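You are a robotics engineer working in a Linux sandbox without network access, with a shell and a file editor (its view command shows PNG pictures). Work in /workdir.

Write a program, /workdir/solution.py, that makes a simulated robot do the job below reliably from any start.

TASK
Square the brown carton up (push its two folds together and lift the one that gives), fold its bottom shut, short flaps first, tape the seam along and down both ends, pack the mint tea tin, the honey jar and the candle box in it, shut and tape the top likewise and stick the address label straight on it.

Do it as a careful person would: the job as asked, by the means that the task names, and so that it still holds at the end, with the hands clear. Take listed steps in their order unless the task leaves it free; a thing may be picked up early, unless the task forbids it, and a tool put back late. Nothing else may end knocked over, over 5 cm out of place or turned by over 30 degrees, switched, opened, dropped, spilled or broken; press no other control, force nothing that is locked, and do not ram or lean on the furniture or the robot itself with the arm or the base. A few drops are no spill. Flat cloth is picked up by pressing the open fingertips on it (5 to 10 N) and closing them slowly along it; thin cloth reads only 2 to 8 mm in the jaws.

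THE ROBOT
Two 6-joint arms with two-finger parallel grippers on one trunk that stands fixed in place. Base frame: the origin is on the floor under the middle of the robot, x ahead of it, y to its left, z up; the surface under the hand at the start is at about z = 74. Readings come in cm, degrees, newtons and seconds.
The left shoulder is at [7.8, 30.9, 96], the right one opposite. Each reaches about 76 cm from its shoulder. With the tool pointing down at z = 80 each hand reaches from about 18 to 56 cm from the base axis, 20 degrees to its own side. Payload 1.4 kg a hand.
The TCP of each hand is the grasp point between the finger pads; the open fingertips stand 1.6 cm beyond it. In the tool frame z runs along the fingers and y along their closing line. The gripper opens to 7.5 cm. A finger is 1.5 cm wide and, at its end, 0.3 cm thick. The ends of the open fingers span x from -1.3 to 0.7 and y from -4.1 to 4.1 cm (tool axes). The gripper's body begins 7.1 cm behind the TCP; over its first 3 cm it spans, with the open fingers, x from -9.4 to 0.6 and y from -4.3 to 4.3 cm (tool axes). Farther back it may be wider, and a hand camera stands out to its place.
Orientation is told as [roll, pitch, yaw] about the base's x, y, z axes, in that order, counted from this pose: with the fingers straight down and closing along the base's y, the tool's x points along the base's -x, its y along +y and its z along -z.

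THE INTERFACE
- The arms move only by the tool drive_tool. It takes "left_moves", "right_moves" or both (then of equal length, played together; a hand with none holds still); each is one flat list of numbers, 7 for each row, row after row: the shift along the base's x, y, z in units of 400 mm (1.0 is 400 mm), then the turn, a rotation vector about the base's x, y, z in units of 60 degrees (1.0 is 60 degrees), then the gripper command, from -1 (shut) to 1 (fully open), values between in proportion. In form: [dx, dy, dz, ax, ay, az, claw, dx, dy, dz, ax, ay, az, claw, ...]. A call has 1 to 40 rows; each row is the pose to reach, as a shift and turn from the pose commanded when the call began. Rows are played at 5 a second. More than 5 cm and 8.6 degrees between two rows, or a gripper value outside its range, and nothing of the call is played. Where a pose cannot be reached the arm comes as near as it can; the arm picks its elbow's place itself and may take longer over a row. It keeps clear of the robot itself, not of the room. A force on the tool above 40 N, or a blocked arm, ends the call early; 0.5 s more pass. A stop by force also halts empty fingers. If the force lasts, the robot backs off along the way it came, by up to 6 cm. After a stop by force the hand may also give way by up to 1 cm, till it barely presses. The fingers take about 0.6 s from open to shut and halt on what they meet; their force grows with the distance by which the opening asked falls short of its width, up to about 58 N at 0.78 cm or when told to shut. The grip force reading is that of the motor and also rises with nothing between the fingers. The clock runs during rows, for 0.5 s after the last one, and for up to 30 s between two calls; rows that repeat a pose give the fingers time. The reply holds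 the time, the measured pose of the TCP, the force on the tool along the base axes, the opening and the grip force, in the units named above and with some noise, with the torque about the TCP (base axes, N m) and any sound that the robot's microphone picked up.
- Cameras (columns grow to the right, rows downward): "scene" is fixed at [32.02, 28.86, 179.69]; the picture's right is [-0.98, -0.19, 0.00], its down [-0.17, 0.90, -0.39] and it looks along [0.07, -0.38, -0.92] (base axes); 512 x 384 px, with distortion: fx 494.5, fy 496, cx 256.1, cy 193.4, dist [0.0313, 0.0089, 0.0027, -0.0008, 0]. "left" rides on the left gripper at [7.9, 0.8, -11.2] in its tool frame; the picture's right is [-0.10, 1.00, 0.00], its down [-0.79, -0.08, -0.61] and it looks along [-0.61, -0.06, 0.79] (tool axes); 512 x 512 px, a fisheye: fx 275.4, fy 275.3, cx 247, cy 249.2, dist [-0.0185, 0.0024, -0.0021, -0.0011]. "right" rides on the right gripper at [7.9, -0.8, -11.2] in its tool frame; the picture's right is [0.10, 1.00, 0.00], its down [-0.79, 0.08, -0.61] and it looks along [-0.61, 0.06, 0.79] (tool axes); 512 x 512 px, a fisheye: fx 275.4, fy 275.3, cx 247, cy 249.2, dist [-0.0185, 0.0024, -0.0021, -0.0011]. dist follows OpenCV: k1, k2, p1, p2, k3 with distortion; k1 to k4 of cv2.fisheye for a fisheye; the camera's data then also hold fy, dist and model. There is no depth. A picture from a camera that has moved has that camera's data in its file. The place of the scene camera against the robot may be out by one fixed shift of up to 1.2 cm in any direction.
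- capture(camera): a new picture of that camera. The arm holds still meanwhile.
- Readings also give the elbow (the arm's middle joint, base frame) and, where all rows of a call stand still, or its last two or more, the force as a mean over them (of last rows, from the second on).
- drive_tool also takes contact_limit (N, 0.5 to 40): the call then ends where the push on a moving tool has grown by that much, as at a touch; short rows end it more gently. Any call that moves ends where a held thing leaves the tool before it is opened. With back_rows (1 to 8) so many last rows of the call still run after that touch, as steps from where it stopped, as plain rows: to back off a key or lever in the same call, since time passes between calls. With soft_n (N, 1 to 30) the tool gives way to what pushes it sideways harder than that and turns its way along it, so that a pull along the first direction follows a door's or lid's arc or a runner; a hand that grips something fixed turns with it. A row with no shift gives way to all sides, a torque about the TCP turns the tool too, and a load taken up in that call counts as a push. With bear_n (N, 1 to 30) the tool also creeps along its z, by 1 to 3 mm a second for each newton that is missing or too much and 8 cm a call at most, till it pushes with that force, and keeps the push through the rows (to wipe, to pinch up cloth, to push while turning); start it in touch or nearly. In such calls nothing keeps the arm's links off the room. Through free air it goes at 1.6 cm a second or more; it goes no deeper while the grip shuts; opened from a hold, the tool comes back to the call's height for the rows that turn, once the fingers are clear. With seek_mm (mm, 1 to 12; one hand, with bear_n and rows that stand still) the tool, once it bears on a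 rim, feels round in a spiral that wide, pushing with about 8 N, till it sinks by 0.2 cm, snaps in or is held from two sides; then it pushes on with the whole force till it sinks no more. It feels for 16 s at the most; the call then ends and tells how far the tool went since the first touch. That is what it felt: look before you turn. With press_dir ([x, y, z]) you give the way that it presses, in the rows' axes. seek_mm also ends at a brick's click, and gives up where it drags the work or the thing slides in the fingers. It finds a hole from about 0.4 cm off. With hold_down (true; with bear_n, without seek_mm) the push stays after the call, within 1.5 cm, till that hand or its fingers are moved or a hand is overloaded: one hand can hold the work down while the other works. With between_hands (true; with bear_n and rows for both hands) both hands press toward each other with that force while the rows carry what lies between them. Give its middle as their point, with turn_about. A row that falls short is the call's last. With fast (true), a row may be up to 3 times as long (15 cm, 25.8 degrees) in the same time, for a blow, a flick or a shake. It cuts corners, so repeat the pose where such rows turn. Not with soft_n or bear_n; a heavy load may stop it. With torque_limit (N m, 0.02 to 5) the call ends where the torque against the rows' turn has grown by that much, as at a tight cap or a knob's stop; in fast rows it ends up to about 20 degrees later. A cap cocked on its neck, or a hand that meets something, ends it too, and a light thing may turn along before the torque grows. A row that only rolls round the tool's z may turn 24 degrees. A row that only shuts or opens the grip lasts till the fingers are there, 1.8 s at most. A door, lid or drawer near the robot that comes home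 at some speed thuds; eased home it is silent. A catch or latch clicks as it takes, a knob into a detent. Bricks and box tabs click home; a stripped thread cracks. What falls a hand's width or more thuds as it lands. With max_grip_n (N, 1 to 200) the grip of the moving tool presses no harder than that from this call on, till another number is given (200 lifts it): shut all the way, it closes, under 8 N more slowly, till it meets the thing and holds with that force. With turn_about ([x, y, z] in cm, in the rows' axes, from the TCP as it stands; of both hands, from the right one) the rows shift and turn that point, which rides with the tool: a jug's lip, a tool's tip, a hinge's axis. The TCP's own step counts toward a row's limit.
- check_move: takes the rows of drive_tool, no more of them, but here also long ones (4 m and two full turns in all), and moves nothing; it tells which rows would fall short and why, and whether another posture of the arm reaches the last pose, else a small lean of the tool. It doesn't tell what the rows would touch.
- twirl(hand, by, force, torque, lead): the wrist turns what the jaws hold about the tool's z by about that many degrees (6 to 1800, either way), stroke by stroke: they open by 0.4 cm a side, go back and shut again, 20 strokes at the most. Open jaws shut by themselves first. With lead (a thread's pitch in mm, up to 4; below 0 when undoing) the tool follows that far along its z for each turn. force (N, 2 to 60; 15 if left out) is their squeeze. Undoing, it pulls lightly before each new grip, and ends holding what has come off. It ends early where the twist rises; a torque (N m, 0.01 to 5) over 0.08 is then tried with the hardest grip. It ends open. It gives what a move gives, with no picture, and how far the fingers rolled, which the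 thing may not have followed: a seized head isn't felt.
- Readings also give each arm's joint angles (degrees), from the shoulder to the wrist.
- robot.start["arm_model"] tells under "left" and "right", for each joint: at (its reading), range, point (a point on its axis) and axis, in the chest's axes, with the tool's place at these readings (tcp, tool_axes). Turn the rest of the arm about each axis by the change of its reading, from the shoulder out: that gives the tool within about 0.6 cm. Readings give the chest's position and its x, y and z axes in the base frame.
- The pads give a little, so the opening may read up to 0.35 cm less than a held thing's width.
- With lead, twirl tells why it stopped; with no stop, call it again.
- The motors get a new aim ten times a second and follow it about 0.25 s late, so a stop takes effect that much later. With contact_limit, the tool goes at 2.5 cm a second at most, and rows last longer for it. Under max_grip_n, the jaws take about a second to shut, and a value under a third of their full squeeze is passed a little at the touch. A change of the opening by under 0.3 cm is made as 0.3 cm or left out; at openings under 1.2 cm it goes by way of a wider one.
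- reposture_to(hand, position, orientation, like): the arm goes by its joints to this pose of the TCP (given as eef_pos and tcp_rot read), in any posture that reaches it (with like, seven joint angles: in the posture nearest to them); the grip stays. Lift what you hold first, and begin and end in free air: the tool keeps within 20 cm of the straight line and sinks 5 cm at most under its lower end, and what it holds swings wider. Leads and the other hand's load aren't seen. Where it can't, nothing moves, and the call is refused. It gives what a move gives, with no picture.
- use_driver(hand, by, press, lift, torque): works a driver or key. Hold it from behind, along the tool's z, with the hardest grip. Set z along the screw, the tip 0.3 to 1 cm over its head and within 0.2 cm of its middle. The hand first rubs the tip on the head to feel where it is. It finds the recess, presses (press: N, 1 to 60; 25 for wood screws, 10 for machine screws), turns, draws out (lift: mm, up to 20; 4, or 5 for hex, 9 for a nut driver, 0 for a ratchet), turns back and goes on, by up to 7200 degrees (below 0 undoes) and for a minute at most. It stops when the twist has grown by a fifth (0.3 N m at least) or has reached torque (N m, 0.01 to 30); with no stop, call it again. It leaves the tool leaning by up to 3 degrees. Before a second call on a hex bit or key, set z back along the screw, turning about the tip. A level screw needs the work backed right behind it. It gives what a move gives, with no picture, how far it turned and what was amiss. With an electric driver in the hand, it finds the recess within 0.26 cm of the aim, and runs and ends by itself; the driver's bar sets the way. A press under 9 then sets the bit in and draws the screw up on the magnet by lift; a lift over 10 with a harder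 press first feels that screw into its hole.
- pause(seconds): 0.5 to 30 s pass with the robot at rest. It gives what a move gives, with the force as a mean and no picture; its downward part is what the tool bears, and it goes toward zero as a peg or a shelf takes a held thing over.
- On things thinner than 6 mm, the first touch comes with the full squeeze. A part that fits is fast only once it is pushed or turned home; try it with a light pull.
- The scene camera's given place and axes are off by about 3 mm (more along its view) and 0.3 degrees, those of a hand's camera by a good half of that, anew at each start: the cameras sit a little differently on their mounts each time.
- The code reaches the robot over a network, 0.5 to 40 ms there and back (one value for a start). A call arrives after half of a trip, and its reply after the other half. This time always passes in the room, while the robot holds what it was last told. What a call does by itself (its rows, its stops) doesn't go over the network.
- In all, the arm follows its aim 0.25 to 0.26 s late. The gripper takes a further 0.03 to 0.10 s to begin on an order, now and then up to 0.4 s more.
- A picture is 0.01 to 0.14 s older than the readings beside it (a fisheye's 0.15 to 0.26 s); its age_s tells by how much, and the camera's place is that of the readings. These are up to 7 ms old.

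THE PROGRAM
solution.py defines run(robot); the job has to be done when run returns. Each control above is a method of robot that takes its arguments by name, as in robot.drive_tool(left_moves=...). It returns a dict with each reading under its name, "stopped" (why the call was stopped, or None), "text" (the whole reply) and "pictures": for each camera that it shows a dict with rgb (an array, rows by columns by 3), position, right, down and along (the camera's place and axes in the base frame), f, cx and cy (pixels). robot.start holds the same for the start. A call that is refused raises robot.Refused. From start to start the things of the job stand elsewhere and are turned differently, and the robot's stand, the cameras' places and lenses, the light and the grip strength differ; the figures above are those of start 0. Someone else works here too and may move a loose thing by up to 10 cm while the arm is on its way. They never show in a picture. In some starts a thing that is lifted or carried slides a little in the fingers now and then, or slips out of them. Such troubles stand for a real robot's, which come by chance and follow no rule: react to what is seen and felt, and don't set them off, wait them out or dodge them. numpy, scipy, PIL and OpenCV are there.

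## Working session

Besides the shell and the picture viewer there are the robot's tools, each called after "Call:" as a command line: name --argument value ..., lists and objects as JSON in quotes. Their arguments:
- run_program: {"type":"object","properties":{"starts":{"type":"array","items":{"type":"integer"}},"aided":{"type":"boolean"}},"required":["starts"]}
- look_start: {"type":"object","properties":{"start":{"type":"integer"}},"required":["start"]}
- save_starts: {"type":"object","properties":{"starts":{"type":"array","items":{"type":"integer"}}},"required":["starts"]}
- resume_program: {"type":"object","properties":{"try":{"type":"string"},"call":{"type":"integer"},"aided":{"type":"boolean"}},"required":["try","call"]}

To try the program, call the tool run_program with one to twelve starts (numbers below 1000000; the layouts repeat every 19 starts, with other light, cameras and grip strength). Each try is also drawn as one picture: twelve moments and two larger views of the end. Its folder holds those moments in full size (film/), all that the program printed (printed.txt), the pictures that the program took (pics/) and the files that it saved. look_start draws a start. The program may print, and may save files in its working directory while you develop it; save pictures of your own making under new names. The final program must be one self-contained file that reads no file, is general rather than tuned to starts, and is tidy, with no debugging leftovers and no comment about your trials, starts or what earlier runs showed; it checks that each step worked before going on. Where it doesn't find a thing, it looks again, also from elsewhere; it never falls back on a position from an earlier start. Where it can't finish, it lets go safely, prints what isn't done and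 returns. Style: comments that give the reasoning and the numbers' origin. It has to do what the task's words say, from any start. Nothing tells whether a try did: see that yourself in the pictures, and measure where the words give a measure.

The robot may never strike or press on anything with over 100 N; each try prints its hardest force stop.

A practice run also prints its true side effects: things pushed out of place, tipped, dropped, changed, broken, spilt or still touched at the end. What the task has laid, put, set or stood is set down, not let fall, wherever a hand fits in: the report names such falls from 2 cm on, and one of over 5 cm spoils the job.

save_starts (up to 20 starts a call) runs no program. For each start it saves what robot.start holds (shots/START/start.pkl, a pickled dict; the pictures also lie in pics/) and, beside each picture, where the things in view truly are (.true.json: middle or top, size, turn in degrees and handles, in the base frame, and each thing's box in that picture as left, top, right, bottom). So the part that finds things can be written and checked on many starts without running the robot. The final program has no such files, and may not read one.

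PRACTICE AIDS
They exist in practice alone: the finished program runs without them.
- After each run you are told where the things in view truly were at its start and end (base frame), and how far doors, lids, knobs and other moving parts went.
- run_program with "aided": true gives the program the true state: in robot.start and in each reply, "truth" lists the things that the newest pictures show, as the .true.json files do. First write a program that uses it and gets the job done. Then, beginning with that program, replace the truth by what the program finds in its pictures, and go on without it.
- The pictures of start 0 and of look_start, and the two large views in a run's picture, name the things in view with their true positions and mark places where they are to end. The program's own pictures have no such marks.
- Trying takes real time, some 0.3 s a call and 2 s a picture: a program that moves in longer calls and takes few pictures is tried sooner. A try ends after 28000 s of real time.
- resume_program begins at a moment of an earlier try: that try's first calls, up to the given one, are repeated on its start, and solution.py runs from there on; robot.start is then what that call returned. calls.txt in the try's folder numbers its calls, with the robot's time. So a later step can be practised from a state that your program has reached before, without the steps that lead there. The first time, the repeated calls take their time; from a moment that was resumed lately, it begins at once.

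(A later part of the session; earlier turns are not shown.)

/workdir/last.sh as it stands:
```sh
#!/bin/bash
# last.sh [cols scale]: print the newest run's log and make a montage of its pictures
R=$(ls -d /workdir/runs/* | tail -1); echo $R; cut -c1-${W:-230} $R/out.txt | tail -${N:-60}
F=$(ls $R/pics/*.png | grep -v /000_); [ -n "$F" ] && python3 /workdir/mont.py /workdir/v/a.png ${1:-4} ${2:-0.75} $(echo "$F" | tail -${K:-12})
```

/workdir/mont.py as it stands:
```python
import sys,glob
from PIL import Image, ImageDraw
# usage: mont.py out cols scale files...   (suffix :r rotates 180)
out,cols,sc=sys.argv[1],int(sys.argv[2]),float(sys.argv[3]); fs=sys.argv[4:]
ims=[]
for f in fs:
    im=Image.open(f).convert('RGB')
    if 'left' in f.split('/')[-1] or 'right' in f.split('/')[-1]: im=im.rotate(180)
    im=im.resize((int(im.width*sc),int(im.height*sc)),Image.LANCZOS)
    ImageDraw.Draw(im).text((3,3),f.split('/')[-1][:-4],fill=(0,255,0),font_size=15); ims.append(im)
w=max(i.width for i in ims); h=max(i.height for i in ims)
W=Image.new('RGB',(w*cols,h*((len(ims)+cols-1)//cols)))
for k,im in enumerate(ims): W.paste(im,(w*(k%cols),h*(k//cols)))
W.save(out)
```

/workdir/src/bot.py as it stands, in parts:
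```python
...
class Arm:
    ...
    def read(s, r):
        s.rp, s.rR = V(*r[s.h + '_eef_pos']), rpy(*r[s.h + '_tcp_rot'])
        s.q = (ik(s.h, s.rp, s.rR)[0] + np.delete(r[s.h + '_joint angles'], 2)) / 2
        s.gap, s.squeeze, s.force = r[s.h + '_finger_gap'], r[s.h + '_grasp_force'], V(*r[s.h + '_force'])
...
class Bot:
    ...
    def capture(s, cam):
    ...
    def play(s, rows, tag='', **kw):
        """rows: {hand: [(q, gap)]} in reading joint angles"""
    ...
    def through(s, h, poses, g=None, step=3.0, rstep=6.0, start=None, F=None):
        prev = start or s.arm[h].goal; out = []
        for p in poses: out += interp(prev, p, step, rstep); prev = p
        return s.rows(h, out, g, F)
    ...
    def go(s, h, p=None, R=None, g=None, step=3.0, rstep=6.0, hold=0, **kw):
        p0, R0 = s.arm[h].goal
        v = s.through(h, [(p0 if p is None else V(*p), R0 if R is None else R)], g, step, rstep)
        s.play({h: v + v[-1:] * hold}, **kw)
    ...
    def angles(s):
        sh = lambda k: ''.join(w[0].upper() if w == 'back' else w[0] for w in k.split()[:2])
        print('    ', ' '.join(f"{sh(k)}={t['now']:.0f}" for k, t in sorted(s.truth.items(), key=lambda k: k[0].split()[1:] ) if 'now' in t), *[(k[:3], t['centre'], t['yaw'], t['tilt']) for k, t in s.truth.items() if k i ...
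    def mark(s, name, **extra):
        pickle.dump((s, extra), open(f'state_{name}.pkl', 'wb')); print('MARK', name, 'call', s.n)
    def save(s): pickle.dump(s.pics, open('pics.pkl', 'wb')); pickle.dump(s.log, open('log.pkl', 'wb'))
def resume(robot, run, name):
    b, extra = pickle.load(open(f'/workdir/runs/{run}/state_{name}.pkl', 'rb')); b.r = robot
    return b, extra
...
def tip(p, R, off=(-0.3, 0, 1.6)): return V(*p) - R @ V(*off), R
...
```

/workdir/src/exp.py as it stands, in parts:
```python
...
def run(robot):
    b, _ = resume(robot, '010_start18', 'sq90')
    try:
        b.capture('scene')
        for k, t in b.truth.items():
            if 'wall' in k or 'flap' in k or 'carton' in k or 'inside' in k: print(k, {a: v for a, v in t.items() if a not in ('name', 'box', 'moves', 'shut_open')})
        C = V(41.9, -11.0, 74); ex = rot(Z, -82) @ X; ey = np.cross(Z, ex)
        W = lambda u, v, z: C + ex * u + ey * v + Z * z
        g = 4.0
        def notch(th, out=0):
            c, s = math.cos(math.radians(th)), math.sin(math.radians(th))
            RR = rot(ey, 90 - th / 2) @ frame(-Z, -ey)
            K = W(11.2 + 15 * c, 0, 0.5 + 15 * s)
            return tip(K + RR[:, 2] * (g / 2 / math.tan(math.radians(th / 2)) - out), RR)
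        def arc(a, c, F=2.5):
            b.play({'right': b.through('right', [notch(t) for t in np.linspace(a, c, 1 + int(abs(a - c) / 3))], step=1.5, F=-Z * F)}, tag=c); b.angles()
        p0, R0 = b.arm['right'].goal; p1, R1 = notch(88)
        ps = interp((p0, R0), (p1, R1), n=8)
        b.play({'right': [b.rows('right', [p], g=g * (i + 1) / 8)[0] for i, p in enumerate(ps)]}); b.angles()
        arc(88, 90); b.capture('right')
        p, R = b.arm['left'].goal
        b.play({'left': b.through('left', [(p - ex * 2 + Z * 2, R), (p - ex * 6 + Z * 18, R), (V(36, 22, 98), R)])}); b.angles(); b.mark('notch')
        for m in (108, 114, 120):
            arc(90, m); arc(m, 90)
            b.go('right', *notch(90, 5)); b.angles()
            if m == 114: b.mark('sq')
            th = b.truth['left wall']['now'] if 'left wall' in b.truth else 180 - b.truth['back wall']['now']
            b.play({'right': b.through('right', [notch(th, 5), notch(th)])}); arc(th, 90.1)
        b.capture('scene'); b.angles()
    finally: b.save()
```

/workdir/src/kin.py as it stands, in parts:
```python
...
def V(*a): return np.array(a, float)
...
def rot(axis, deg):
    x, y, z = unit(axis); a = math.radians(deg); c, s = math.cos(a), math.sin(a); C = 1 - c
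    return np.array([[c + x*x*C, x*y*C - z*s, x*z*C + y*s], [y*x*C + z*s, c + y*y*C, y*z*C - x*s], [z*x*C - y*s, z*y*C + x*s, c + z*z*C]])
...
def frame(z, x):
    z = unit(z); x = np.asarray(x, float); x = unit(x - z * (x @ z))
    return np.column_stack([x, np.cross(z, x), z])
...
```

```bash
cd /workdir && K=4 ./last.sh 4 0.8 | sed 's/[lfBr][bt]=-\?[0-9]* //g'
```

```text
/workdir/runs/018_start18
brown carton {'centre': [41.9, -11.0, 74.3], 'size': [22.0, 9.6, 0.4], 'yaw': -82.0, 'tilt': 1, 'foot_top_z': [74.1, 74.6]}
left wall {'centre': [40.4, 0.2, 82.1], 'axis': [-0.99, -0.14, 0.01], 'pivot': [40.5, 0.1, 89.6], 'now': 91.0}
right wall {'centre': [43.5, -22.0, 82.0], 'axis': [-0.99, -0.14, 0.01], 'pivot': [43.5, -21.9, 74.4], 'now': 91.0}
right bottom flap {'centre': [35.4, -23.1, 82.0], 'handles': [[32.4, -23.6, 79.6]], 'axis': [-0.01, -0.01, -1.0], 'pivot': [39.2, -22.6, 82.0], 'now': -0.0}
left bottom flap {'centre': [32.3, -1.0, 82.2], 'handles': [[29.4, -1.4, 84.6]], 'axis': [0.01, 0.01, 1.0], 'pivot': [36.1, -0.5, 82.1], 'now': -0.0}
left top flap {'centre': [48.6, 1.2, 82.0], 'handles': [[51.6, 1.5, 82.0]], 'axis': [-0.01, -0.01, -1.0], 'pivot': [44.8, 0.8, 82.1], 'now': 2.1}
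back wall {'centre': [42.0, -10.8, 89.7], 'axis': [-0.99, -0.14, 0.01], 'pivot': [43.6, -21.7, 89.4], 'now': 89.0}
back bottom flap {'centre': [33.5, -12.0, 89.8], 'handles': [[31.0, -16.0, 89.8]], 'axis': [0.14, -0.99, -0.01], 'pivot': [37.3, -11.5, 89.8], 'now': -0.0}
right top flap {'centre': [51.7, -20.9, 81.9], 'handles': [[54.6, -20.5, 81.8]], 'axis': [0.01, 0.01, 1.0], 'pivot': [47.9, -21.4, 81.9], 'now': -0.0}
front bottom flap {'centre': [33.4, -12.2, 74.4], 'handles': [[29.9, -9.1, 74.5]], 'axis': [-0.14, 0.99, 0.01], 'pivot': [37.2, -11.7, 74.4], 'now': 0.1}
back top flap {'centre': [50.6, -9.6, 89.6], 'handles': [[53.5, -9.2, 89.6]], 'axis': [-0.14, 0.99, 0.01], 'pivot': [46.8, -10.2, 89.7], 'now': 0.0}
[31]  r 43.2 -22.3 89.2 e -0.6 -1.9 -0.8 r -5 1 1 F -6 -4 1
     rw=91 lw=91 Bw=89 ('bro', [42.4, -10.9, 74.8], -82.0, 3)
[32] 90 r 43.2 -22.3 89.2 e -0.5 -1.9 -1.1 r -5 1 1 F -6 -2 2
     rw=92 lw=92 Bw=88 ('bro', [42.4, -10.9, 74.7], -82.0, 2)
[34]  l 36.0 22.0 98.0 e 0.1 0.1 -0.1 r 0 0 1 F -0 0 -2
     rw=54 Bw=126 lw=54 ('bro', [36.4, -0.2, 79.3], -80.0, 21)
MARK notch call 34
[35] 108 r 42.5 -17.6 88.9 e 0.3 -0.9 -0.8 r -2 -0 0 F 6 -3 0
     rw=66 Bw=114 lw=66 ('bro', [35.4, 0.8, 79.7], -80.0, 22)
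[36] 90 r 43.1 -21.9 89.2 e 0.2 -0.6 -1.2 r -3 -0 1 F -6 2 0
     rw=54 Bw=126 lw=54 ('bro', [35.8, 1.0, 79.3], -78.0, 16)
[37]  r 43.6 -25.4 92.8 e -0.0 -0.5 -0.3 r -1 0 -0 F -6 1 -1
     Bw=147 rw=33 lw=33 ('bro', [35.3, -0.3, 77.5], -80.0, 17)
Traceback (most recent call last):
  File "solution.py", line 6, in run
    try: exp.run(robot)
         ~~~~~~~^^^^^^^
  File "/workdir/src/exp.py", line 29, in run
    b.play({'right': b.through('right', [notch(th, 5), notch(th)])}); arc(th, 90.1)
                     ~~~~~~~~~^^^^^^^^^^^^^^^^^^^^^^^^^^^^^^^^^^^^
  File "/workdir/src/bot.py", line 111, in through
    return s.rows(h, out, g, F)
           ~~~~~~^^^^^^^^^^^^^^
  File "/workdir/src/bot.py", line 105, in rows
    if m < 0: raise Unreachable(f'{h} cannot reach {p} {to_rpy(R)} q={q}')
              ^^^^^^^^^^^^^^^^^^^^^^^^^^^^^^^^^^^^^^^^^^^^^^^^^^^^^^^^^^^^
bot.Unreachable: right cannot reach [ 44.64 -32.64  84.72] [67.68  0.    8.  ] q=[-21.77  69.02  56.4   94.88  39.22 -54.82]
```

```bash
cd /workdir && python3 - <<'E'
s=open('src/exp.py').read()
s=s.replace("""        b.capture('scene')
        for k, t in b.truth.items():
            if 'wall' in k or 'flap' in k or 'carton' in k or 'inside' in k: print(k, {a: v for a, v in t.items() if a not in ('name', 'box', 'moves', 'shut_open')})
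""","")
s=s.replace("K = W(11.2 + 15 * c, 0, 0.5 + 15 * s)","K = W(11.6 + 15.2 * c, 0, 0.7 + 15.2 * s)").replace("notch(88)","notch(82)").replace("arc(88, 90); b.capture('right')","arc(82, 85); b.capture('right'); b.capture('left')")
s=s.replace("b.play({'left': b.through('left', [(p - ex * 2 + Z * 2, R), (p - ex * 6 + Z * 18, R), (V(36, 22, 98), R)])}); b.angles(); b.mark('notch')","""for d, z in ((0.7, 0), (1.5, 0.5), (2, 2), (3, 6), (6, 18)): b.go('left', p - ex * d + Z * z, R, step=1); b.angles()
        b.go('left', V(36, 22, 98)); b.mark('notch'); arc(85, 90)""")
open('src/exp.py','w').write(s)
E
```

```text
(no output)
```

Call:
resume_program --try "010_start18" --call 29 --aided true

```text
start 18: the program ran to its end; ended at 48 s after 14 calls; force stops 0; side effects: none; picture: runs/019_start18/film.png
truly, at the start (base frame, cm): brown carton middle [40.7, -8.1, 74.2], turned -85.0 degrees; mint tea tin middle [31.5, 24.4, 78.0], turned -90.0 degrees; brown carton inside top [36.5, -8.5, 81.8], turned -85.0 degrees; honey jar middle [31.5, 17.0, 77.8], turned -90.0 degrees; candle box middle [31.5, 9.6, 77.1], turned 0.0 degrees; address label middle [49.4, 17.0, 81.5], turned -90.0 degrees; brown carton front bottom flap middle [32.1, -8.8, 74.2], turned to 0.0 degrees (shut 90.0, open 0.0); brown carton left bottom flap middle [32.2, -5.3, 74.8], turned to 0.0 degrees (shut 90.0, open 0.0); brown carton left wall middle [40.4, -4.6, 74.8], turned to 2.0 degrees (shut 90.0, open 0.0); brown carton back bottom flap middle [33.3, -23.8, 75.1], turned to 0.0 degrees (shut 90.0, open 0.0); brown carton back wall middle [41.9, -23.1, 75.1], turned to 178.0 degrees (shut 90.0, open 0.0); brown carton left top flap middle [48.7, -4.0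, 74.8], turned to 0.0 degrees (shut 90.0, open 0.0); brown carton front top flap middle [49.3, -7.4, 74.2], turned to 0.0 degrees (shut 90.0, open 0.0); brown carton back top flap middle [50.5, -22.4, 75.1], turned to 0.0 degrees (shut 90.0, open 0.0); gift tray middle [31.5, 17.0, 74.7], turned -90.0 degrees; leaflet middle [69.0, -15.0, 87.3], turned -90.0 degrees
truly, at the end (base frame, cm): brown carton middle [37.9, -1.9, 79.3], turned -95.0 degrees; mint tea tin middle [31.5, 24.4, 78.0], turned -90.0 degrees; brown carton inside top [33.4, -5.0, 86.1], turned -95.0 degrees; honey jar middle [31.5, 17.0, 77.8], turned -90.0 degrees; candle box middle [31.5, 9.6, 77.1], turned 0.0 degrees; address label middle [49.4, 17.0, 81.5], turned -90.0 degrees; brown carton back top flap middle [45.1, -17.7, 80.4], turned to 0.0 degrees (shut 90.0, open 0.0); brown carton back wall middle [36.5, -17.0, 80.4], turned to 149.5 degrees (shut 90.0, open 0.0); brown carton right top flap middle [44.5, -19.9, 74.6], turned to 0.4 degrees (shut 90.0, open 0.0); brown carton right wall middle [36.3, -19.2, 74.6], turned to 30.5 degrees (shut 90.0, open 0.0); brown carton back bottom flap middle [27.9, -16.2, 80.4], turned to 0.1 degrees (shut 90.0, open 0.0); brown carton right bottom flap middle [28.1, -18.4, 74.6], turned to 0.8 degrees (shut 90.0, open 0.0); gift tray middle [31.5, 17.0, 74.7], turned -90.0 degrees; brown carton left wall middle [38.1, 0.3, 85.1], turned to 30.5 degrees (shut 90.0, open 0.0); brown carton left bottom flap middle [29.9, 1.1, 85.1], turned to 0.1 degrees (shut 90.0, open 0.0); label feeder middle [52.0, 17.0, 77.7], turned -90.0 degrees
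truly, parts that move: brown carton front bottom flap turns from 90 (shut) to 0 (open) degrees: 0 at the start, 0 to 0.5 on the way, 0.5 at the end; brown carton left bottom flap turns from 90 (shut) to 0 (open) degrees: 0 at the start, 0 to 0.1 on the way, 0.1 at the end; brown carton left wall turns from 90 (shut) to 0 (open) degrees: 2 at the start, 2 to 91 on the way, 30.5 at the end; brown carton back bottom flap turns from 90 (shut) to 0 (open) degrees: 0 at the start, 0 to 0.1 on the way, 0.1 at the end; brown carton back wall turns from 90 (shut) to 0 (open) degrees: 178 at the start, 89 to 178 on the way, 149.5 at the end; brown carton left top flap turns from 90 (shut) to 0 (open) degrees: 0 at the start, 0 to 4.8 on the way, 2.3 at the end; brown carton front top flap turns from 90 (shut) to 0 (open) degrees: 0 at the start, 0 to 0 on the way, 0 at the end; brown carton back top flap turns from 90 (shut) to 0 (open) degrees: 0 at the start, 0 to 0 on the way, 0 at the end
EXC
wall 21
```

```bash
cd /workdir && K=4 ./last.sh 4 0.8 | sed 's/[lfBr][bt]=-\?[0-9]* //g'
```

```text
/workdir/runs/019_start18
[30]  r 43.4 -24.1 89.3 e -0.2 -1.2 -0.7 r -4 0 0 F -6 -0 0
     rw=86 lw=86 Bw=94 ('bro', [42.6, -10.8, 75.0], -79.0, 4)
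[31] 85 r 43.3 -23.4 89.4 e -0.2 -1.6 -1.4 r -3 0 1 F 5 -6 -0
     rw=88 lw=88 Bw=92 ('bro', [42.4, -10.9, 74.7], -80.0, 2)
[34]  l 37.9 1.3 75.3 e 0.2 -0.3 0.2 r -1 0 1 F 6 -3 -2
     rw=88 lw=88 Bw=92 ('bro', [42.4, -10.5, 74.7], -80.0, 2)
[35]  l 37.8 2.0 75.8 e -0.1 0.1 -0.3 r -1 1 0 F 4 -2 -4
     rw=84 lw=84 Bw=96 ('bro', [42.1, -9.5, 74.7], -78.0, 2)
[36]  l 37.7 2.5 77.3 e -0.6 0.5 -0.5 r 1 2 -0 F 5 -2 -3
     rw=82 lw=82 Bw=98 ('bro', [41.4, -8.4, 75.2], -79.0, 5)
[37]  l 37.6 3.5 81.3 e -0.6 0.6 -0.6 r 1 2 -0 F 0 1 -4
     lw=84 rw=84 Bw=96 ('bro', [41.0, -7.1, 77.3], -80.0, 12)
[38]  l 37.2 6.5 93.3 e 0.1 0.5 -0.3 r 1 0 0 F -0 0 -3
     rw=77 lw=77 Bw=103 ('bro', [38.2, -3.0, 85.6], -94.0, 45)
[39]  l 36.0 22.0 98.0 e 0.3 0.2 -0.1 r 0 -0 1 F 0 0 -1
MARK notch call 39
[40] 90 r 43.2 -22.2 89.6 e 0.1 -0.7 -0.8 r -2 -1 1 F 6 -3 0
     rw=56 Bw=124 lw=56 ('bro', [38.5, -0.7, 78.6], -87.0, 20)
[41] 108 r 42.6 -18.0 89.3 e 0.2 -0.7 -0.7 r -1 -1 0 F 5 -2 1
     rw=73 Bw=107 lw=73 ('bro', [38.4, -0.3, 78.6], -89.0, 20)
[42] 90 r 43.2 -22.2 89.6 e 0.1 -0.6 -1.2 r -2 -0 0 F -6 1 -1
     rw=53 Bw=127 lw=53 ('bro', [38.8, 0.0, 78.7], -90.0, 22)
[43]  r 43.7 -25.7 93.2 e 0.5 -0.4 -0.3 r -1 -1 -0 F -6 2 -0
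     Bw=150 rw=30 lw=30 ('bro', [37.9, -1.9, 79.3], -95.0, 28)
Traceback (most recent call last):
  File "solution.py", line 6, in run
    try: exp.run(robot)
         ~~~~~~~^^^^^^^
  File "/workdir/src/exp.py", line 27, in run
    b.play({'right': b.through('right', [notch(th, 5), notch(th)])}); arc(th, 90.1)
                     ~~~~~~~~~^^^^^^^^^^^^^^^^^^^^^^^^^^^^^^^^^^^^
  File "/workdir/src/bot.py", line 111, in through
    return s.rows(h, out, g, F)
           ~~~~~~^^^^^^^^^^^^^^
  File "/workdir/src/bot.py", line 105, in rows
    if m < 0: raise Unreachable(f'{h} cannot reach {p} {to_rpy(R)} q={q}')
              ^^^^^^^^^^^^^^^^^^^^^^^^^^^^^^^^^^^^^^^^^^^^^^^^^^^^^^^^^^^^
bot.Unreachable: right cannot reach [ 44.43 -31.18  86.59] [62.85  0.    8.  ] q=[-19.4   60.05  64.76  86.95  40.47 -47.02]
```

View /workdir/v/a.png

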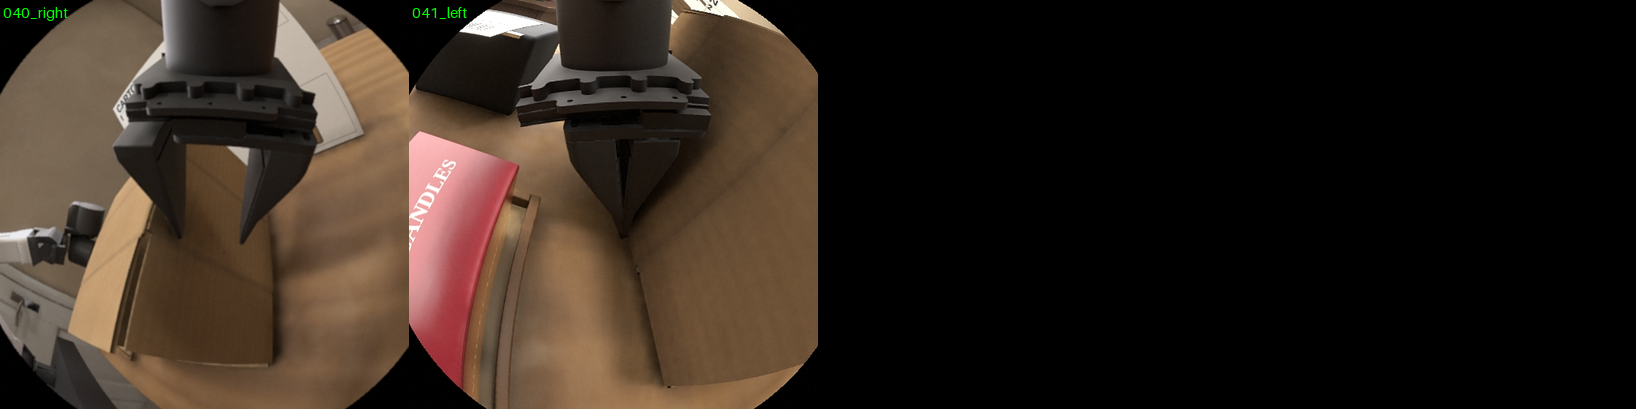

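```bash
cd /workdir && cat > src/exp.py <<'E'
from bot import *
def run(robot):
    b, _ = resume(robot, '010_start18', 'sq90')
    try:
        def frame_now():
            t = b.truth['brown carton']; C = V(*t['centre'][:2], 74); ex = rot(Z, t['yaw']) @ X; ey = np.cross(Z, ex)
            return C, ex, ey
        def theta(): return b.truth['left wall']['now'] if 'left wall' in b.truth else 180 - b.truth['back wall']['now']
        C, ex, ey = V(41.9, -11.0, 74), rot(Z, -82) @ X, rot(Z, -82) @ Y
        W = lambda u, v, z: C + ex * u + ey * v + Z * z
        K = lambda th: W(11.3 + 15.2 * math.cos(math.radians(th)), 0, 0.6 + 15.2 * math.sin(math.radians(th)))
        RR = rot(ey, 12) @ frame(-Z, -ey)
        b.play({'right': b.through('right', [tip(K(t) + ex * 0.6 + RR[:, 2] * 2, RR) for t in range(85, 20, -5)], step=1.5)}); b.angles()
        C, ex, ey = frame_now()
        g = 4.0; lam = 35; RR = rot(ey, lam) @ frame(-Z, -ey); cl, sl = math.cos(math.radians(lam)), math.sin(math.radians(lam))
        def notch(th, du=0, dz=0):
            a = min(g / cl, g * cl + g * sl / math.tan(math.radians(th)))
            return tip(K(th) + ex * (du - a + g / 2 * cl) + Z * (dz - g / 2 * sl), RR)
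        def arc(a, c, F=2.5):
            b.play({'right': b.through('right', [notch(t) for t in np.linspace(a, c, 1 + int(abs(a - c) / 3))], step=1.5, F=-Z * F)}, tag=c); b.angles()
        th = theta()
        b.play({'right': b.through('right', [notch(th, 7, 1.5)], g=g)})
        b.play({'right': b.through('right', [notch(th, 1, 1)])}); b.angles(); b.capture('right')
        arc(th, 60, 0); arc(60, 80, 1); arc(80, 86, 3); b.capture('right')
        p, R = b.arm['left'].goal
        for d, z in ((1.5, 0.3), (2, 2), (6, 18)): b.go('left', p - ex * d + Z * z, R, step=1.5); b.angles()
        b.go('left', V(36, 22, 98)); b.mark('notch'); th = 86
        for m in (108, 114, 120):
            arc(th, m); arc(m, 90)
            b.go('right', *notch(90, 3, 3)); b.angles()
            if m == 114: b.mark('sq')
            th = theta(); C, ex, ey = frame_now()
            b.play({'right': b.through('right', [notch(th, 2, 2), notch(th)])})
        b.capture('scene'); b.angles()
    finally: b.save()
E
```

```text
(no output)
```

Call:
resume_program --try "010_start18" --call 29 --aided true

```text
start 18: the program ran to its end; ended at 79 s after 25 calls; force stops 0; side effects: parcel back is still touched; picture: runs/020_start18/film.png
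truly, at the start (base frame, cm): brown carton middle [40.7, -8.1, 74.2], turned -85.0 degrees; mint tea tin middle [31.5, 24.4, 78.0], turned -90.0 degrees; brown carton inside top [36.5, -8.5, 81.8], turned -85.0 degrees; honey jar middle [31.5, 17.0, 77.8], turned -90.0 degrees; candle box middle [31.5, 9.6, 77.1], turned 0.0 degrees; address label middle [49.4, 17.0, 81.5], turned -90.0 degrees; brown carton front bottom flap middle [32.1, -8.8, 74.2], turned to 0.0 degrees (shut 90.0, open 0.0); brown carton left bottom flap middle [32.2, -5.3, 74.8], turned to 0.0 degrees (shut 90.0, open 0.0); brown carton left wall middle [40.4, -4.6, 74.8], turned to 2.0 degrees (shut 90.0, open 0.0); brown carton back bottom flap middle [33.3, -23.8, 75.1], turned to 0.0 degrees (shut 90.0, open 0.0); brown carton back wall middle [41.9, -23.1, 75.1], turned to 178.0 degrees (shut 90.0, open 0.0); brown carton left top flap middle [48.7, -4.0, 74.8], turned to 0.0 degrees (shut 90.0, open 0.0); brown carton front top flap middle [49.3, -7.4, 74.2], turned to 0.0 degrees (shut 90.0, open 0.0); brown carton back top flap middle [50.5, -22.4, 75.1], turned to 0.0 degrees (shut 90.0, open 0.0); gift tray middle [31.5, 17.0, 74.7], turned -90.0 degrees; leaflet middle [69.0, -15.0, 87.3], turned -90.0 degrees
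truly, at the end (base frame, cm): brown carton middle [40.8, -2.0, 75.7], turned -78.0 degrees; mint tea tin middle [31.5, 24.4, 78.0], turned -90.0 degrees; brown carton inside top [36.9, -3.9, 83.3], turned -78.0 degrees; honey jar middle [31.5, 17.0, 77.8], turned -90.0 degrees; candle box middle [31.5, 10.0, 77.1], turned 5.0 degrees; address label middle [49.4, 17.0, 81.5], turned -90.0 degrees; brown carton right wall middle [44.7, -20.0, 74.7], turned to 12.2 degrees (shut 90.0, open 0.0); brown carton right bottom flap middle [36.6, -21.8, 74.7], turned to -0.0 degrees (shut 90.0, open 0.0); brown carton back wall middle [44.0, -16.7, 77.2], turned to 167.8 degrees (shut 90.0, open 0.0); brown carton back bottom flap middle [35.5, -18.5, 77.2], turned to 0.0 degrees (shut 90.0, open 0.0); brown carton right top flap middle [52.7, -18.3, 74.7], turned to -0.0 degrees (shut 90.0, open 0.0); brown carton back top flap middle [52.4, -14.9, 77.2], turned to 0.1 degrees (shut 90.0, open 0.0); red tape gun middle [40.6, -50.0, 76.9], turned 0.0 degrees; brown carton front bottom flap middle [32.4, -3.8, 75.7], turned to 0.1 degrees (shut 90.0, open 0.0); gift tray middle [31.5, 17.0, 74.7], turned -90.0 degrees; brown carton front top flap middle [49.2, -0.2, 75.7], turned to 0.5 degrees (shut 90.0, open 0.0)
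truly, parts that move: brown carton front bottom flap turns from 90 (shut) to 0 (open) degrees: 0 at the start, 0 to 0.1 on the way, 0.1 at the end; brown carton left bottom flap turns from 90 (shut) to 0 (open) degrees: 0 at the start, 0 to 0 on the way, 0 at the end; brown carton left wall turns from 90 (shut) to 0 (open) degrees: 2 at the start, 2 to 91 on the way, 16 at the end; brown carton back bottom flap turns from 90 (shut) to 0 (open) degrees: 0 at the start, 0 to 0 on the way, 0 at the end; brown carton back wall turns from 90 (shut) to 0 (open) degrees: 178 at the start, 89 to 178 on the way, 167.8 at the end; brown carton left top flap turns from 90 (shut) to 0 (open) degrees: 0 at the start, 0 to 2.1 on the way, 0.5 at the end; brown carton front top flap turns from 90 (shut) to 0 (open) degrees: 0 at the start, 0 to 0.5 on the way, 0.5 at the end; brown carton back top flap turns from 90 (shut) to 0 (open) degrees: 0 at the start, 0 to 0.1 on the way, 0.1 at the end
wall 40
```

```bash
cd /workdir && K=4 ./last.sh 4 0.7 | sed 's/[lfBr][bt]=-\?[0-9]* //g'
```

```text
/workdir/runs/020_start18
[30]  r 45.2 -36.4 80.6 e -0.1 0.0 -0.1 r -0 1 -0 F -1 0 2
     lw=32 rw=32 Bw=148 ('bro', [42.6, -10.7, 74.2], -79.0, 0) ('red', [40.6, -50.0, 76.9], 0.0, 0)
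[31]  r 47.8 -39.0 84.4 e 0.7 -0.7 -0.6 r -2 -1 -1 F -6 3 -0
[32]  r 46.7 -33.2 83.9 e -0.3 0.0 0.2 r 0 1 1 F 6 -3 -1
     rw=33 lw=33 Bw=147 ('bro', [42.7, -10.7, 74.2], -79.0, 0)
[34] 60 r 45.5 -27.3 87.9 e -0.1 -0.8 0.1 r -1 0 0 F 7 -5 1
     lw=58 rw=58 Bw=122 ('bro', [43.0, -10.7, 74.2], -78.0, 0)
[35] 80 r 44.8 -23.3 89.7 e 0.2 -1.4 0.0 r -2 -1 0 F 5 -6 3 gap 4.33
     lw=74 rw=74 Bw=106 ('bro', [43.1, -10.7, 74.3], -77.0, 1)
[36] 86 r 44.5 -22.0 89.9 e 0.2 -1.5 0.0 r -2 -1 0 F 6 -6 4 gap 4.38
     lw=80 rw=80 Bw=100 ('bro', [43.1, -10.7, 74.3], -77.0, 1)
[38]  l 37.7 2.0 75.6 e 0.3 -0.2 -0.0 r -1 -0 0 F 4 -3 -2
     lw=77 rw=77 Bw=103 ('bro', [43.0, -9.6, 74.2], -77.0, 1)
[39]  l 37.6 2.5 77.3 e -0.7 0.7 -0.8 r 1 2 -0 F 4 -1 -4
     lw=72 rw=72 Bw=108 ('bro', [42.3, -7.9, 74.7], -76.0, 2)
[40]  l 36.8 6.5 93.3 e 0.4 -0.1 0.1 r -0 -1 -0 F -0 -0 -2
   !! None ['heard: thud']
     Bw=148 rw=32 lw=32 ('bro', [40.8, -3.1, 74.9], -76.0, 4)
[41]  l 36.0 22.0 98.0 e 0.3 0.0 -0.2 r 0 0 1 F -2 0 -1
MARK notch call 41
[42] 108 r 43.6 -17.3 89.2 e 0.1 -0.1 -0.8 r -1 -0 1 F 7 -1 1
     Bw=148 rw=32 lw=32 ('bro', [40.8, -3.1, 74.9], -76.0, 4)
[43] 90 r 44.3 -21.1 90.0 e 0.1 -0.3 -0.8 r -1 -0 0 F -7 1 1
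     Bw=148 rw=32 lw=32 ('bro', [40.8, -3.1, 74.9], -76.0, 4)
[44]  r 44.9 -24.1 93.0 e 0.4 -0.3 -0.2 r -0 -1 -1 F -6 0 -1
     Bw=148 rw=32 ('bro', [40.8, -3.1, 74.9], -76.0, 4)
[45]  r 45.8 -24.4 82.7 e -0.1 0.0 0.2 r -0 0 0 F 1 0 1
[46] 114 r 41.8 -8.4 88.6 e -0.1 -0.5 -1.0 r -2 0 0 F 0 -1 2
     Bw=156 lw=24 rw=24 ('bro', [40.8, -2.7, 74.9], -76.0, 4)
[47] 90 r 43.0 -13.4 90.0 e 0.0 -0.3 -0.9 r -1 0 -0 F -6 0 -0
     Bw=156 rw=24 lw=24 ('bro', [40.8, -2.7, 74.9], -76.0, 4)
[48]  r 43.7 -16.3 93.0 e 0.5 -0.1 -0.4 r -0 -0 -0 F -1 0 -2
     Bw=156 rw=24 lw=24 ('bro', [40.8, -2.7, 74.9], -76.0, 4)
MARK sq call 48
[49]  r 46.0 -24.9 81.0 e -0.4 -0.1 -0.1 r 0 1 0 F 0 -1 2
[50] 120 r 41.5 -6.9 87.9 e -0.1 -0.5 -1.0 r -2 1 0 F -0 0 2
     lw=16 Bw=164 rw=16 ('bro', [40.7, -2.4, 75.0], -76.0, 4)
[51] 90 r 43.0 -13.0 90.0 e 0.0 -0.2 -0.9 r -1 0 0 F -5 0 -0
     Bw=164 rw=16 lw=16 ('bro', [40.7, -2.4, 75.0], -76.0, 4)
[52]  r 43.7 -15.9 93.0 e 0.5 -0.0 -0.6 r -0 -0 -1 F -0 0 -2
     Bw=164 rw=16 lw=16 ('bro', [40.7, -2.4, 75.0], -76.0, 4)
[53]  r 46.1 -25.4 79.0 e -0.7 -0.1 -0.1 r 0 1 -0 F -1 -0 2
     rw=12 Bw=168 ('bro', [40.8, -2.0, 75.7], -78.0, 8) ('red', [40.6, -50.0, 76.9], 0.0, 0)
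```

```bash
cd /workdir && cat > src/exp.py <<'E'
from bot import *
def run(robot):
    b, _ = resume(robot, '010_start18', 'sq90')
    try:
        def theta(): return b.truth['left wall']['now'] if 'left wall' in b.truth else 180 - b.truth['back wall']['now']
        C, ex, ey = V(41.9, -11.0, 74), rot(Z, -82) @ X, rot(Z, -82) @ Y
        W = lambda u, v, z: C + ex * u + ey * v + Z * z
        K = lambda th: W(11.3 + 15.2 * math.cos(math.radians(th)), -2, 0.6 + 15.2 * math.sin(math.radians(th)))
        RR = rot(ey, 12) @ frame(-Z, -ey)
        def arc(a, c, F=0): b.play({'right': b.through('right', [tip(K(t) + ex * 0.5 + RR[:, 2] * 2.3, RR) for t in np.linspace(a, c, 2 + int(abs(a - c) / 5))], step=1.5, F=-ex * F)}, tag=c); b.angles()
        arc(88, 72)
        p, R = b.arm['left'].goal; t0 = p + R @ V(-0.3, 0, 1.6); piv = t0 + ex * 22.3
        def roll(a, c, F=1.5): b.play({'left': b.through('left', [tip(piv + rot(ey, t) @ (t0 - piv), R) for t in np.linspace(a, c, 2 + int(abs(a - c) / 3))], step=1.5, F=ex * F)}, tag=c); b.angles()
        for m in (30, 42, 54):
            roll(0, m / 2); roll(m / 2, m); 
            if m == 54: b.capture('scene'); b.capture('left'); b.capture('right')
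            roll(m, 0, 0.5); arc(72, 35); arc(35, 72)
    finally: b.save()
E
```

```text
(no output)
```

Call:
resume_program --try "010_start18" --call 29 --aided true

```text
start 18: the program ran to its end; ended at 72 s after 19 calls; force stops 0; side effects: parcel right is still touched; parcel left is still touched; picture: runs/021_start18/film.png
truly, at the start (base frame, cm): brown carton middle [40.7, -8.1, 74.2], turned -85.0 degrees; mint tea tin middle [31.5, 24.4, 78.0], turned -90.0 degrees; brown carton inside top [36.5, -8.5, 81.8], turned -85.0 degrees; honey jar middle [31.5, 17.0, 77.8], turned -90.0 degrees; candle box middle [31.5, 9.6, 77.1], turned 0.0 degrees; address label middle [49.4, 17.0, 81.5], turned -90.0 degrees; brown carton front bottom flap middle [32.1, -8.8, 74.2], turned to 0.0 degrees (shut 90.0, open 0.0); brown carton left bottom flap middle [32.2, -5.3, 74.8], turned to 0.0 degrees (shut 90.0, open 0.0); brown carton left wall middle [40.4, -4.6, 74.8], turned to 2.0 degrees (shut 90.0, open 0.0); brown carton back bottom flap middle [33.3, -23.8, 75.1], turned to 0.0 degrees (shut 90.0, open 0.0); brown carton back wall middle [41.9, -23.1, 75.1], turned to 178.0 degrees (shut 90.0, open 0.0); brown carton left top flap middle [48.7, -4.0, 74.8], turned to 0.0 degrees (shut 90.0, open 0.0); brown carton front top flap middle [49.3, -7.4, 74.2], turned to 0.0 degrees (shut 90.0, open 0.0); brown carton back top flap middle [50.5, -22.4, 75.1], turned to 0.0 degrees (shut 90.0, open 0.0); gift tray middle [31.5, 17.0, 74.7], turned -90.0 degrees; leaflet middle [69.0, -15.0, 87.3], turned -90.0 degrees
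truly, at the end (base frame, cm): brown carton middle [42.1, -11.2, 74.2], turned -78.0 degrees; mint tea tin middle [31.5, 24.4, 78.0], turned -90.0 degrees; brown carton inside top [38.0, -12.1, 81.9], turned -78.0 degrees; honey jar middle [31.5, 17.0, 77.8], turned -90.0 degrees; candle box middle [31.5, 9.6, 77.1], turned 0.0 degrees; address label middle [49.4, 17.0, 81.5], turned -90.0 degrees; brown carton left wall middle [40.3, -2.4, 81.6], turned to 73.5 degrees (shut 90.0, open 0.0); brown carton right bottom flap middle [36.8, -25.9, 81.5], turned to -0.0 degrees (shut 90.0, open 0.0); brown carton right wall middle [44.8, -24.2, 81.5], turned to 73.5 degrees (shut 90.0, open 0.0); brown carton left bottom flap middle [32.2, -4.0, 81.6], turned to 0.0 degrees (shut 90.0, open 0.0); brown carton left top flap middle [48.4, -0.8, 81.6], turned to 1.4 degrees (shut 90.0, open 0.0); brown carton back bottom flap middle [34.6, -17.1, 88.9], turned to 0.0 degrees (shut 90.0, open 0.0); brown carton back wall middle [43.0, -15.4, 88.9], turned to 106.5 degrees (shut 90.0, open 0.0); brown carton right top flap middle [52.9, -22.6, 81.5], turned to -0.0 degrees (shut 90.0, open 0.0); brown carton front bottom flap middle [33.7, -13.0, 74.2], turned to 0.0 degrees (shut 90.0, open 0.0); brown carton back top flap middle [51.5, -13.6, 88.9], turned to 0.1 degrees (shut 90.0, open 0.0)
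truly, parts that move: brown carton front bottom flap turns from 90 (shut) to 0 (open) degrees: 0 at the start, 0 to 0.1 on the way, 0 at the end; brown carton left bottom flap turns from 90 (shut) to 0 (open) degrees: 0 at the start, 0 to 0 on the way, 0 at the end; brown carton left wall turns from 90 (shut) to 0 (open) degrees: 2 at the start, 2 to 126.7 on the way, 73.5 at the end; brown carton back bottom flap turns from 90 (shut) to 0 (open) degrees: 0 at the start, 0 to 0 on the way, 0 at the end; brown carton back wall turns from 90 (shut) to 0 (open) degrees: 178 at the start, 53.3 to 178 on the way, 106.5 at the end; brown carton left top flap turns from 90 (shut) to 0 (open) degrees: 0 at the start, 0 to 2.1 on the way, 1.4 at the end; brown carton front top flap turns from 90 (shut) to 0 (open) degrees: 0 at the start, 0 to 0 on the way, 0 at the end; brown carton back top flap turns from 90 (shut) to 0 (open) degrees: 0 at the start, 0 to 0.1 on the way, 0.1 at the end
wall 58
```

```bash
cd /workdir && K=3 ./last.sh 3 0.8 | sed 's/[lfBr][bt]=-\?[0-9]* //g'
```

```text
/workdir/runs/021_start18
[30] 72 r 41.9 -27.5 88.4 e -0.1 -0.1 0.1 r 0 0 -0 F -5 -1 -0
     lw=73 rw=73 Bw=107 ('bro', [42.1, -11.0, 74.4], -81.0, 1)
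[31] 15.0 l 38.1 -0.2 81.1 e 0.0 0.2 -0.4 r 0 0 0 F 1 2 -4
     lw=85 rw=85 Bw=95 ('bro', [41.8, -11.1, 76.9], -82.0, 13)
[32] 30 l 38.4 -2.4 86.5 e 0.0 0.1 -0.5 r 1 -0 0 F 0 1 -4
     lw=100 rw=100 Bw=80 ('bro', [41.9, -12.3, 79.6], -81.0, 28)
[33] 0 l 38.0 0.6 75.3 e -0.3 0.2 0.1 r 0 1 -0 F -1 1 5
     lw=70 rw=70 Bw=110 ('bro', [41.9, -10.7, 74.4], -80.0, 1)
[34] 35 r 43.0 -35.2 82.6 e -0.2 -0.0 -0.0 r -0 0 -0 F 0 0 2
     lw=40 rw=40 Bw=140 ('bro', [41.9, -10.7, 74.2], -80.0, 0) ('red', [40.6, -50.0, 76.9], 0.0, 0)
[35] 72 r 41.9 -27.5 88.4 e 0.1 -0.4 0.3 r -1 -1 0 F 2 -3 0
     lw=71 rw=71 Bw=109 ('bro', [42.2, -10.8, 74.2], -79.0, 0)
[36] 21.0 l 38.2 -0.9 83.3 e 0.1 0.1 -0.3 r 0 -0 0 F 0 2 -3
     lw=91 rw=91 Bw=89 ('bro', [42.3, -11.4, 77.9], -80.0, 20)
[37] 42 l 38.8 -5.1 90.2 e 0.1 0.1 -0.2 r 0 -1 0 F -6 6 -1
     lw=113 rw=113 Bw=67 ('bro', [42.5, -13.4, 81.5], -80.0, 42)
[38] 0 l 38.0 0.6 75.3 e -0.3 0.2 0.1 r -0 1 0 F -1 1 5
     lw=72 rw=72 Bw=108 ('bro', [42.1, -10.8, 74.2], -79.0, 0)
[39] 35 r 43.0 -35.2 82.6 e -0.2 -0.1 -0.1 r -0 0 -0 F 0 2 2
     lw=51 rw=51 Bw=129 ('bro', [42.1, -10.8, 74.2], -79.0, 0) ('red', [40.6, -50.0, 76.9], 0.0, 0)
[40] 72 r 41.9 -27.5 88.4 e 0.1 -0.2 0.2 r -0 -0 0 F 0 -2 -1
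     lw=72 rw=72 Bw=108 ('bro', [42.2, -10.8, 74.2], -79.0, 0)
[41] 27.0 l 38.3 -1.8 85.4 e 0.1 -0.0 -0.3 r -0 -0 0 F 1 1 -3
     lw=99 rw=99 Bw=81 ('bro', [42.5, -12.0, 79.0], -79.0, 26)
[42] 54 l 39.3 -8.5 93.4 e 0.3 -0.1 -0.0 r -0 -1 -0 F -6 6 -1
     lw=127 rw=127 Bw=53 ('bro', [42.7, -15.2, 83.2], -80.0, 55)
[46] 0 l 38.0 0.6 75.3 e 0.1 -0.0 0.1 r -0 0 0 F -0 1 2
     lw=74 rw=74 Bw=106 ('bro', [42.1, -11.2, 74.2], -79.0, 0)
[47] 35 r 43.0 -35.2 82.6 e -0.1 0.0 -0.2 r -0 0 -0 F -1 1 1
     lw=66 rw=66 Bw=114 ('bro', [42.1, -11.2, 74.2], -79.0, 0) ('red', [40.6, -50.0, 76.9], 0.0, 0)
[48] 72 r 41.9 -27.5 88.4 e 0.1 -0.2 -0.1 r -0 0 0 F 2 -2 -2
     lw=74 rw=74 Bw=106 ('bro', [42.1, -11.2, 74.2], -78.0, 0)
```

```bash
cd /workdir && python3 - <<'E'
s=open('src/exp.py').read()
i=s.index("        for m in (30, 42, 54):")
s=s[:i]+"""        for m, wait in ((54, 0), (54, 10), (66, 0), (72, 0), (78, 0)):
            roll(0, m)
            if wait: robot.pause(seconds=wait); b.n += 1
            if m == 78: b.capture('scene'); b.capture('left'); b.capture('right')
            roll(m, 0, 0.5); arc(72, 50)
            if m == 66: robot.pause(seconds=15); b.n += 1; b.capture('scene'); b.angles()
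            if m == 78: break
            arc(50, 72)
        b.mark('sq')
    finally: b.save()
"""
open('src/exp.py','w').write(s)
E
```

```text
(no output)
```

Call:
resume_program --try "010_start18" --call 29 --aided true

```text
start 18: the program ran to its end; ended at 79 s after 12 calls; force stops 1, the hardest at 68 N; side effects: parcel left is still touched; picture: runs/022_start18/film.png
truly, at the start (base frame, cm): brown carton middle [40.7, -8.1, 74.2], turned -85.0 degrees; mint tea tin middle [31.5, 24.4, 78.0], turned -90.0 degrees; brown carton inside top [36.5, -8.5, 81.8], turned -85.0 degrees; honey jar middle [31.5, 17.0, 77.8], turned -90.0 degrees; candle box middle [31.5, 9.6, 77.1], turned 0.0 degrees; address label middle [49.4, 17.0, 81.5], turned -90.0 degrees; brown carton front bottom flap middle [32.1, -8.8, 74.2], turned to 0.0 degrees (shut 90.0, open 0.0); brown carton left bottom flap middle [32.2, -5.3, 74.8], turned to 0.0 degrees (shut 90.0, open 0.0); brown carton left wall middle [40.4, -4.6, 74.8], turned to 2.0 degrees (shut 90.0, open 0.0); brown carton back bottom flap middle [33.3, -23.8, 75.1], turned to 0.0 degrees (shut 90.0, open 0.0); brown carton back wall middle [41.9, -23.1, 75.1], turned to 178.0 degrees (shut 90.0, open 0.0); brown carton left top flap middle [48.7, -4.0, 74.8], turned to 0.0 degrees (shut 90.0, open 0.0); brown carton front top flap middle [49.3, -7.4, 74.2], turned to 0.0 degrees (shut 90.0, open 0.0); brown carton back top flap middle [50.5, -22.4, 75.1], turned to 0.0 degrees (shut 90.0, open 0.0); gift tray middle [31.5, 17.0, 74.7], turned -90.0 degrees; leaflet middle [69.0, -15.0, 87.3], turned -90.0 degrees
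truly, at the end (base frame, cm): brown carton middle [42.6, -3.9, 74.2], turned -88.0 degrees; mint tea tin middle [31.3, 24.8, 78.0], turned -89.0 degrees; brown carton inside top [38.4, -4.1, 81.8], turned -88.0 degrees; honey jar middle [31.4, 17.4, 77.8], turned -89.0 degrees; candle box middle [31.5, 9.9, 77.1], turned 1.0 degrees; address label middle [49.4, 17.0, 81.5], turned -90.0 degrees; brown carton left bottom flap middle [34.2, -0.8, 74.8], turned to 0.0 degrees (shut 90.0, open 0.0); brown carton left wall middle [42.5, -0.4, 74.8], turned to 2.0 degrees (shut 90.0, open 0.0); brown carton front bottom flap middle [34.0, -4.3, 74.2], turned to 0.2 degrees (shut 90.0, open 0.0); brown carton left top flap middle [50.7, -0.1, 74.8], turned to 0.2 degrees (shut 90.0, open 0.0); brown carton front top flap middle [51.2, -3.6, 74.2], turned to 0.0 degrees (shut 90.0, open 0.0); brown carton right bottom flap middle [35.2, -22.8, 74.4], turned to 0.0 degrees (shut 90.0, open 0.0); brown carton back wall middle [43.2, -18.9, 75.1], turned to 178.0 degrees (shut 90.0, open 0.0); brown carton back bottom flap middle [34.6, -19.3, 75.1], turned to 0.2 degrees (shut 90.0, open 0.0); brown carton back top flap middle [51.9, -18.5, 75.1], turned to 0.3 degrees (shut 90.0, open 0.0); gift tray middle [31.3, 17.6, 74.7], turned -88.0 degrees
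truly, parts that move: brown carton front bottom flap turns from 90 (shut) to 0 (open) degrees: 0 at the start, 0 to 0.2 on the way, 0.2 at the end; brown carton left bottom flap turns from 90 (shut) to 0 (open) degrees: 0 at the start, 0 to 0 on the way, 0 at the end; brown carton left wall turns from 90 (shut) to 0 (open) degrees: 2 at the start, 2 to 127.4 on the way, 2 at the end; brown carton back bottom flap turns from 90 (shut) to 0 (open) degrees: 0 at the start, 0 to 0.2 on the way, 0.2 at the end; brown carton back wall turns from 90 (shut) to 0 (open) degrees: 178 at the start, 52.6 to 178 on the way, 178 at the end; brown carton left top flap turns from 90 (shut) to 0 (open) degrees: 0 at the start, 0 to 2.1 on the way, 0.2 at the end; brown carton front top flap turns from 90 (shut) to 0 (open) degrees: 0 at the start, 0 to 0 on the way, 0 at the end; brown carton back top flap turns from 90 (shut) to 0 (open) degrees: 0 at the start, 0 to 0.3 on the way, 0.3 at the end
EXC
wall 64
```

```bash
cd /workdir && K=3 ./last.sh 3 0.8 | sed 's/[lfBr][bt]=-\?[0-9]* //g'
```

```text
/workdir/runs/022_start18
[30] 72 r 41.9 -27.5 88.4 e -0.1 -0.0 0.1 r -0 0 -0 F -4 -1 0
     lw=73 rw=73 Bw=107 ('bro', [42.1, -10.9, 74.4], -81.0, 1)
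[31] 54 l 39.3 -8.5 93.4 e 0.1 0.1 -0.1 r -0 -1 0 F -5 6 -2
     lw=126 rw=126 Bw=54 ('bro', [42.2, -15.4, 83.2], -82.0, 53)
[32] 0 l 38.0 0.6 75.3 e -0.1 -0.0 0.1 r -0 1 0 F -1 0 4
     lw=74 rw=74 Bw=106 ('bro', [41.8, -11.4, 74.2], -80.0, 0)
[33] 50 r 42.6 -32.5 85.6 e -0.1 -0.1 -0.2 r -1 0 -0 F 0 1 2
     lw=64 rw=64 Bw=116 ('bro', [41.8, -11.4, 74.2], -80.0, 0)
[34] 72 r 41.9 -27.5 88.4 e -0.0 -0.1 -0.0 r -0 0 0 F 0 -1 -2
     lw=73 rw=73 Bw=107 ('bro', [41.9, -11.1, 74.2], -80.0, 0)
[35] 54 l 39.3 -8.5 93.4 e 0.3 -0.2 -0.1 r -0 -1 0 F -6 6 -2
     lw=127 rw=127 Bw=53 ('bro', [42.4, -15.6, 83.0], -82.0, 53)
[37] 0 l 38.0 0.6 75.3 e -0.1 -0.1 0.1 r -0 0 -0 F -0 1 4
     lw=80 rw=80 Bw=100 ('bro', [41.8, -12.0, 74.2], -81.0, 0)
[38] 50 r 42.6 -32.5 85.6 e -0.2 0.0 -0.1 r -0 0 -0 F -0 2 1
     lw=80 rw=80 Bw=100 ('bro', [41.8, -12.0, 74.2], -81.0, 0) ('red', [40.6, -50.0, 76.9], 0.0, 0)
[39] 72 r 41.9 -27.5 88.4 e -0.0 0.0 -0.1 r 0 0 0 F 1 0 -2
     lw=80 rw=80 Bw=100 ('bro', [41.8, -12.0, 74.2], -81.0, 0)
[40] 66 l 39.8 -12.5 95.7 e 0.2 -1.0 0.3 r -2 -1 -0 F -8 6 -3
     rw=78 Bw=102 lw=78 ('bro', [42.1, -12.7, 74.2], -83.0, 0) ('red', [40.6, -50.0, 76.9], 0.0, 0)
[41] 0 l 38.0 0.6 75.3 e -0.2 -1.6 1.1 r -7 2 -1 F -1 1 2
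   !! stopped in row 24 (left hand): the force on the tool passed its limit at 68 N (the readings are from after the stop); the commanded pose is now the measured one ['stops so far: 1, the hardest at 68 N', 'stopped in row 24 (le
Traceback (most recent call last):
  File "solution.py", line 6, in run
    try: exp.run(robot)
         ~~~~~~~^^^^^^^
  File "/workdir/src/exp.py", line 18, in run
    roll(m, 0, 0.5); arc(72, 50)
    ~~~~^^^^^^^^^^^
  File "/workdir/src/exp.py", line 13, in roll
    def roll(a, c, F=1.5): b.play({'left': b.through('left', [tip(piv + rot(ey, t) @ (t0 - piv), R) for t in np.linspace(a, c, 2 + int(abs(a - c) / 3))], step=1.5, F=ex * F)}, tag=c); b.angles()
                           ~~~~~~^^^^^^^^^^^^^^^^^^^^^^^^^^^^^^^^^^^^^^^^^^^^^^^^^^^^^^^^^^^^^^^^^^^^^^^^^^^^^^^^^^^^^^^^^^^^^^^^^^^^^^^^^^^^^^^^^^^^^^^^^^^^^^^^^^^^^^^^^^^^^^^^^^^^^
  File "/workdir/src/bot.py", line 100, in play
    raise Stopped(s.last['stopped'] or 'out of reach')
bot.Stopped: stopped in row 24 (left hand): the force on the tool passed its limit at 68 N (the readings are from after the stop); the commanded pose is now the measured onels: cannot access '/workdir/runs/022_start18/pics/*.png': No such file or directory
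```

```bash
cd /workdir && python3 - <<'E'
s=open('src/exp.py').read()
i=s.index("        for m, wait in")
s=s[:i]+"""        for m, wait in ((36, 0), (36, 4), (36, 10), (36, 25), (36, 30)):
            roll(0, m)
            if wait: robot.pause(seconds=wait); b.n += 1
            roll(m, 0, 0.5); arc(72, 35)
            if theta() > 73 or wait == 30: break
            arc(35, 72)
        robot.pause(seconds=20); b.n += 1; b.capture('scene'); b.angles()
    finally: b.save()
"""
open('src/exp.py','w').write(s)
E
```

```text
(no output)
```

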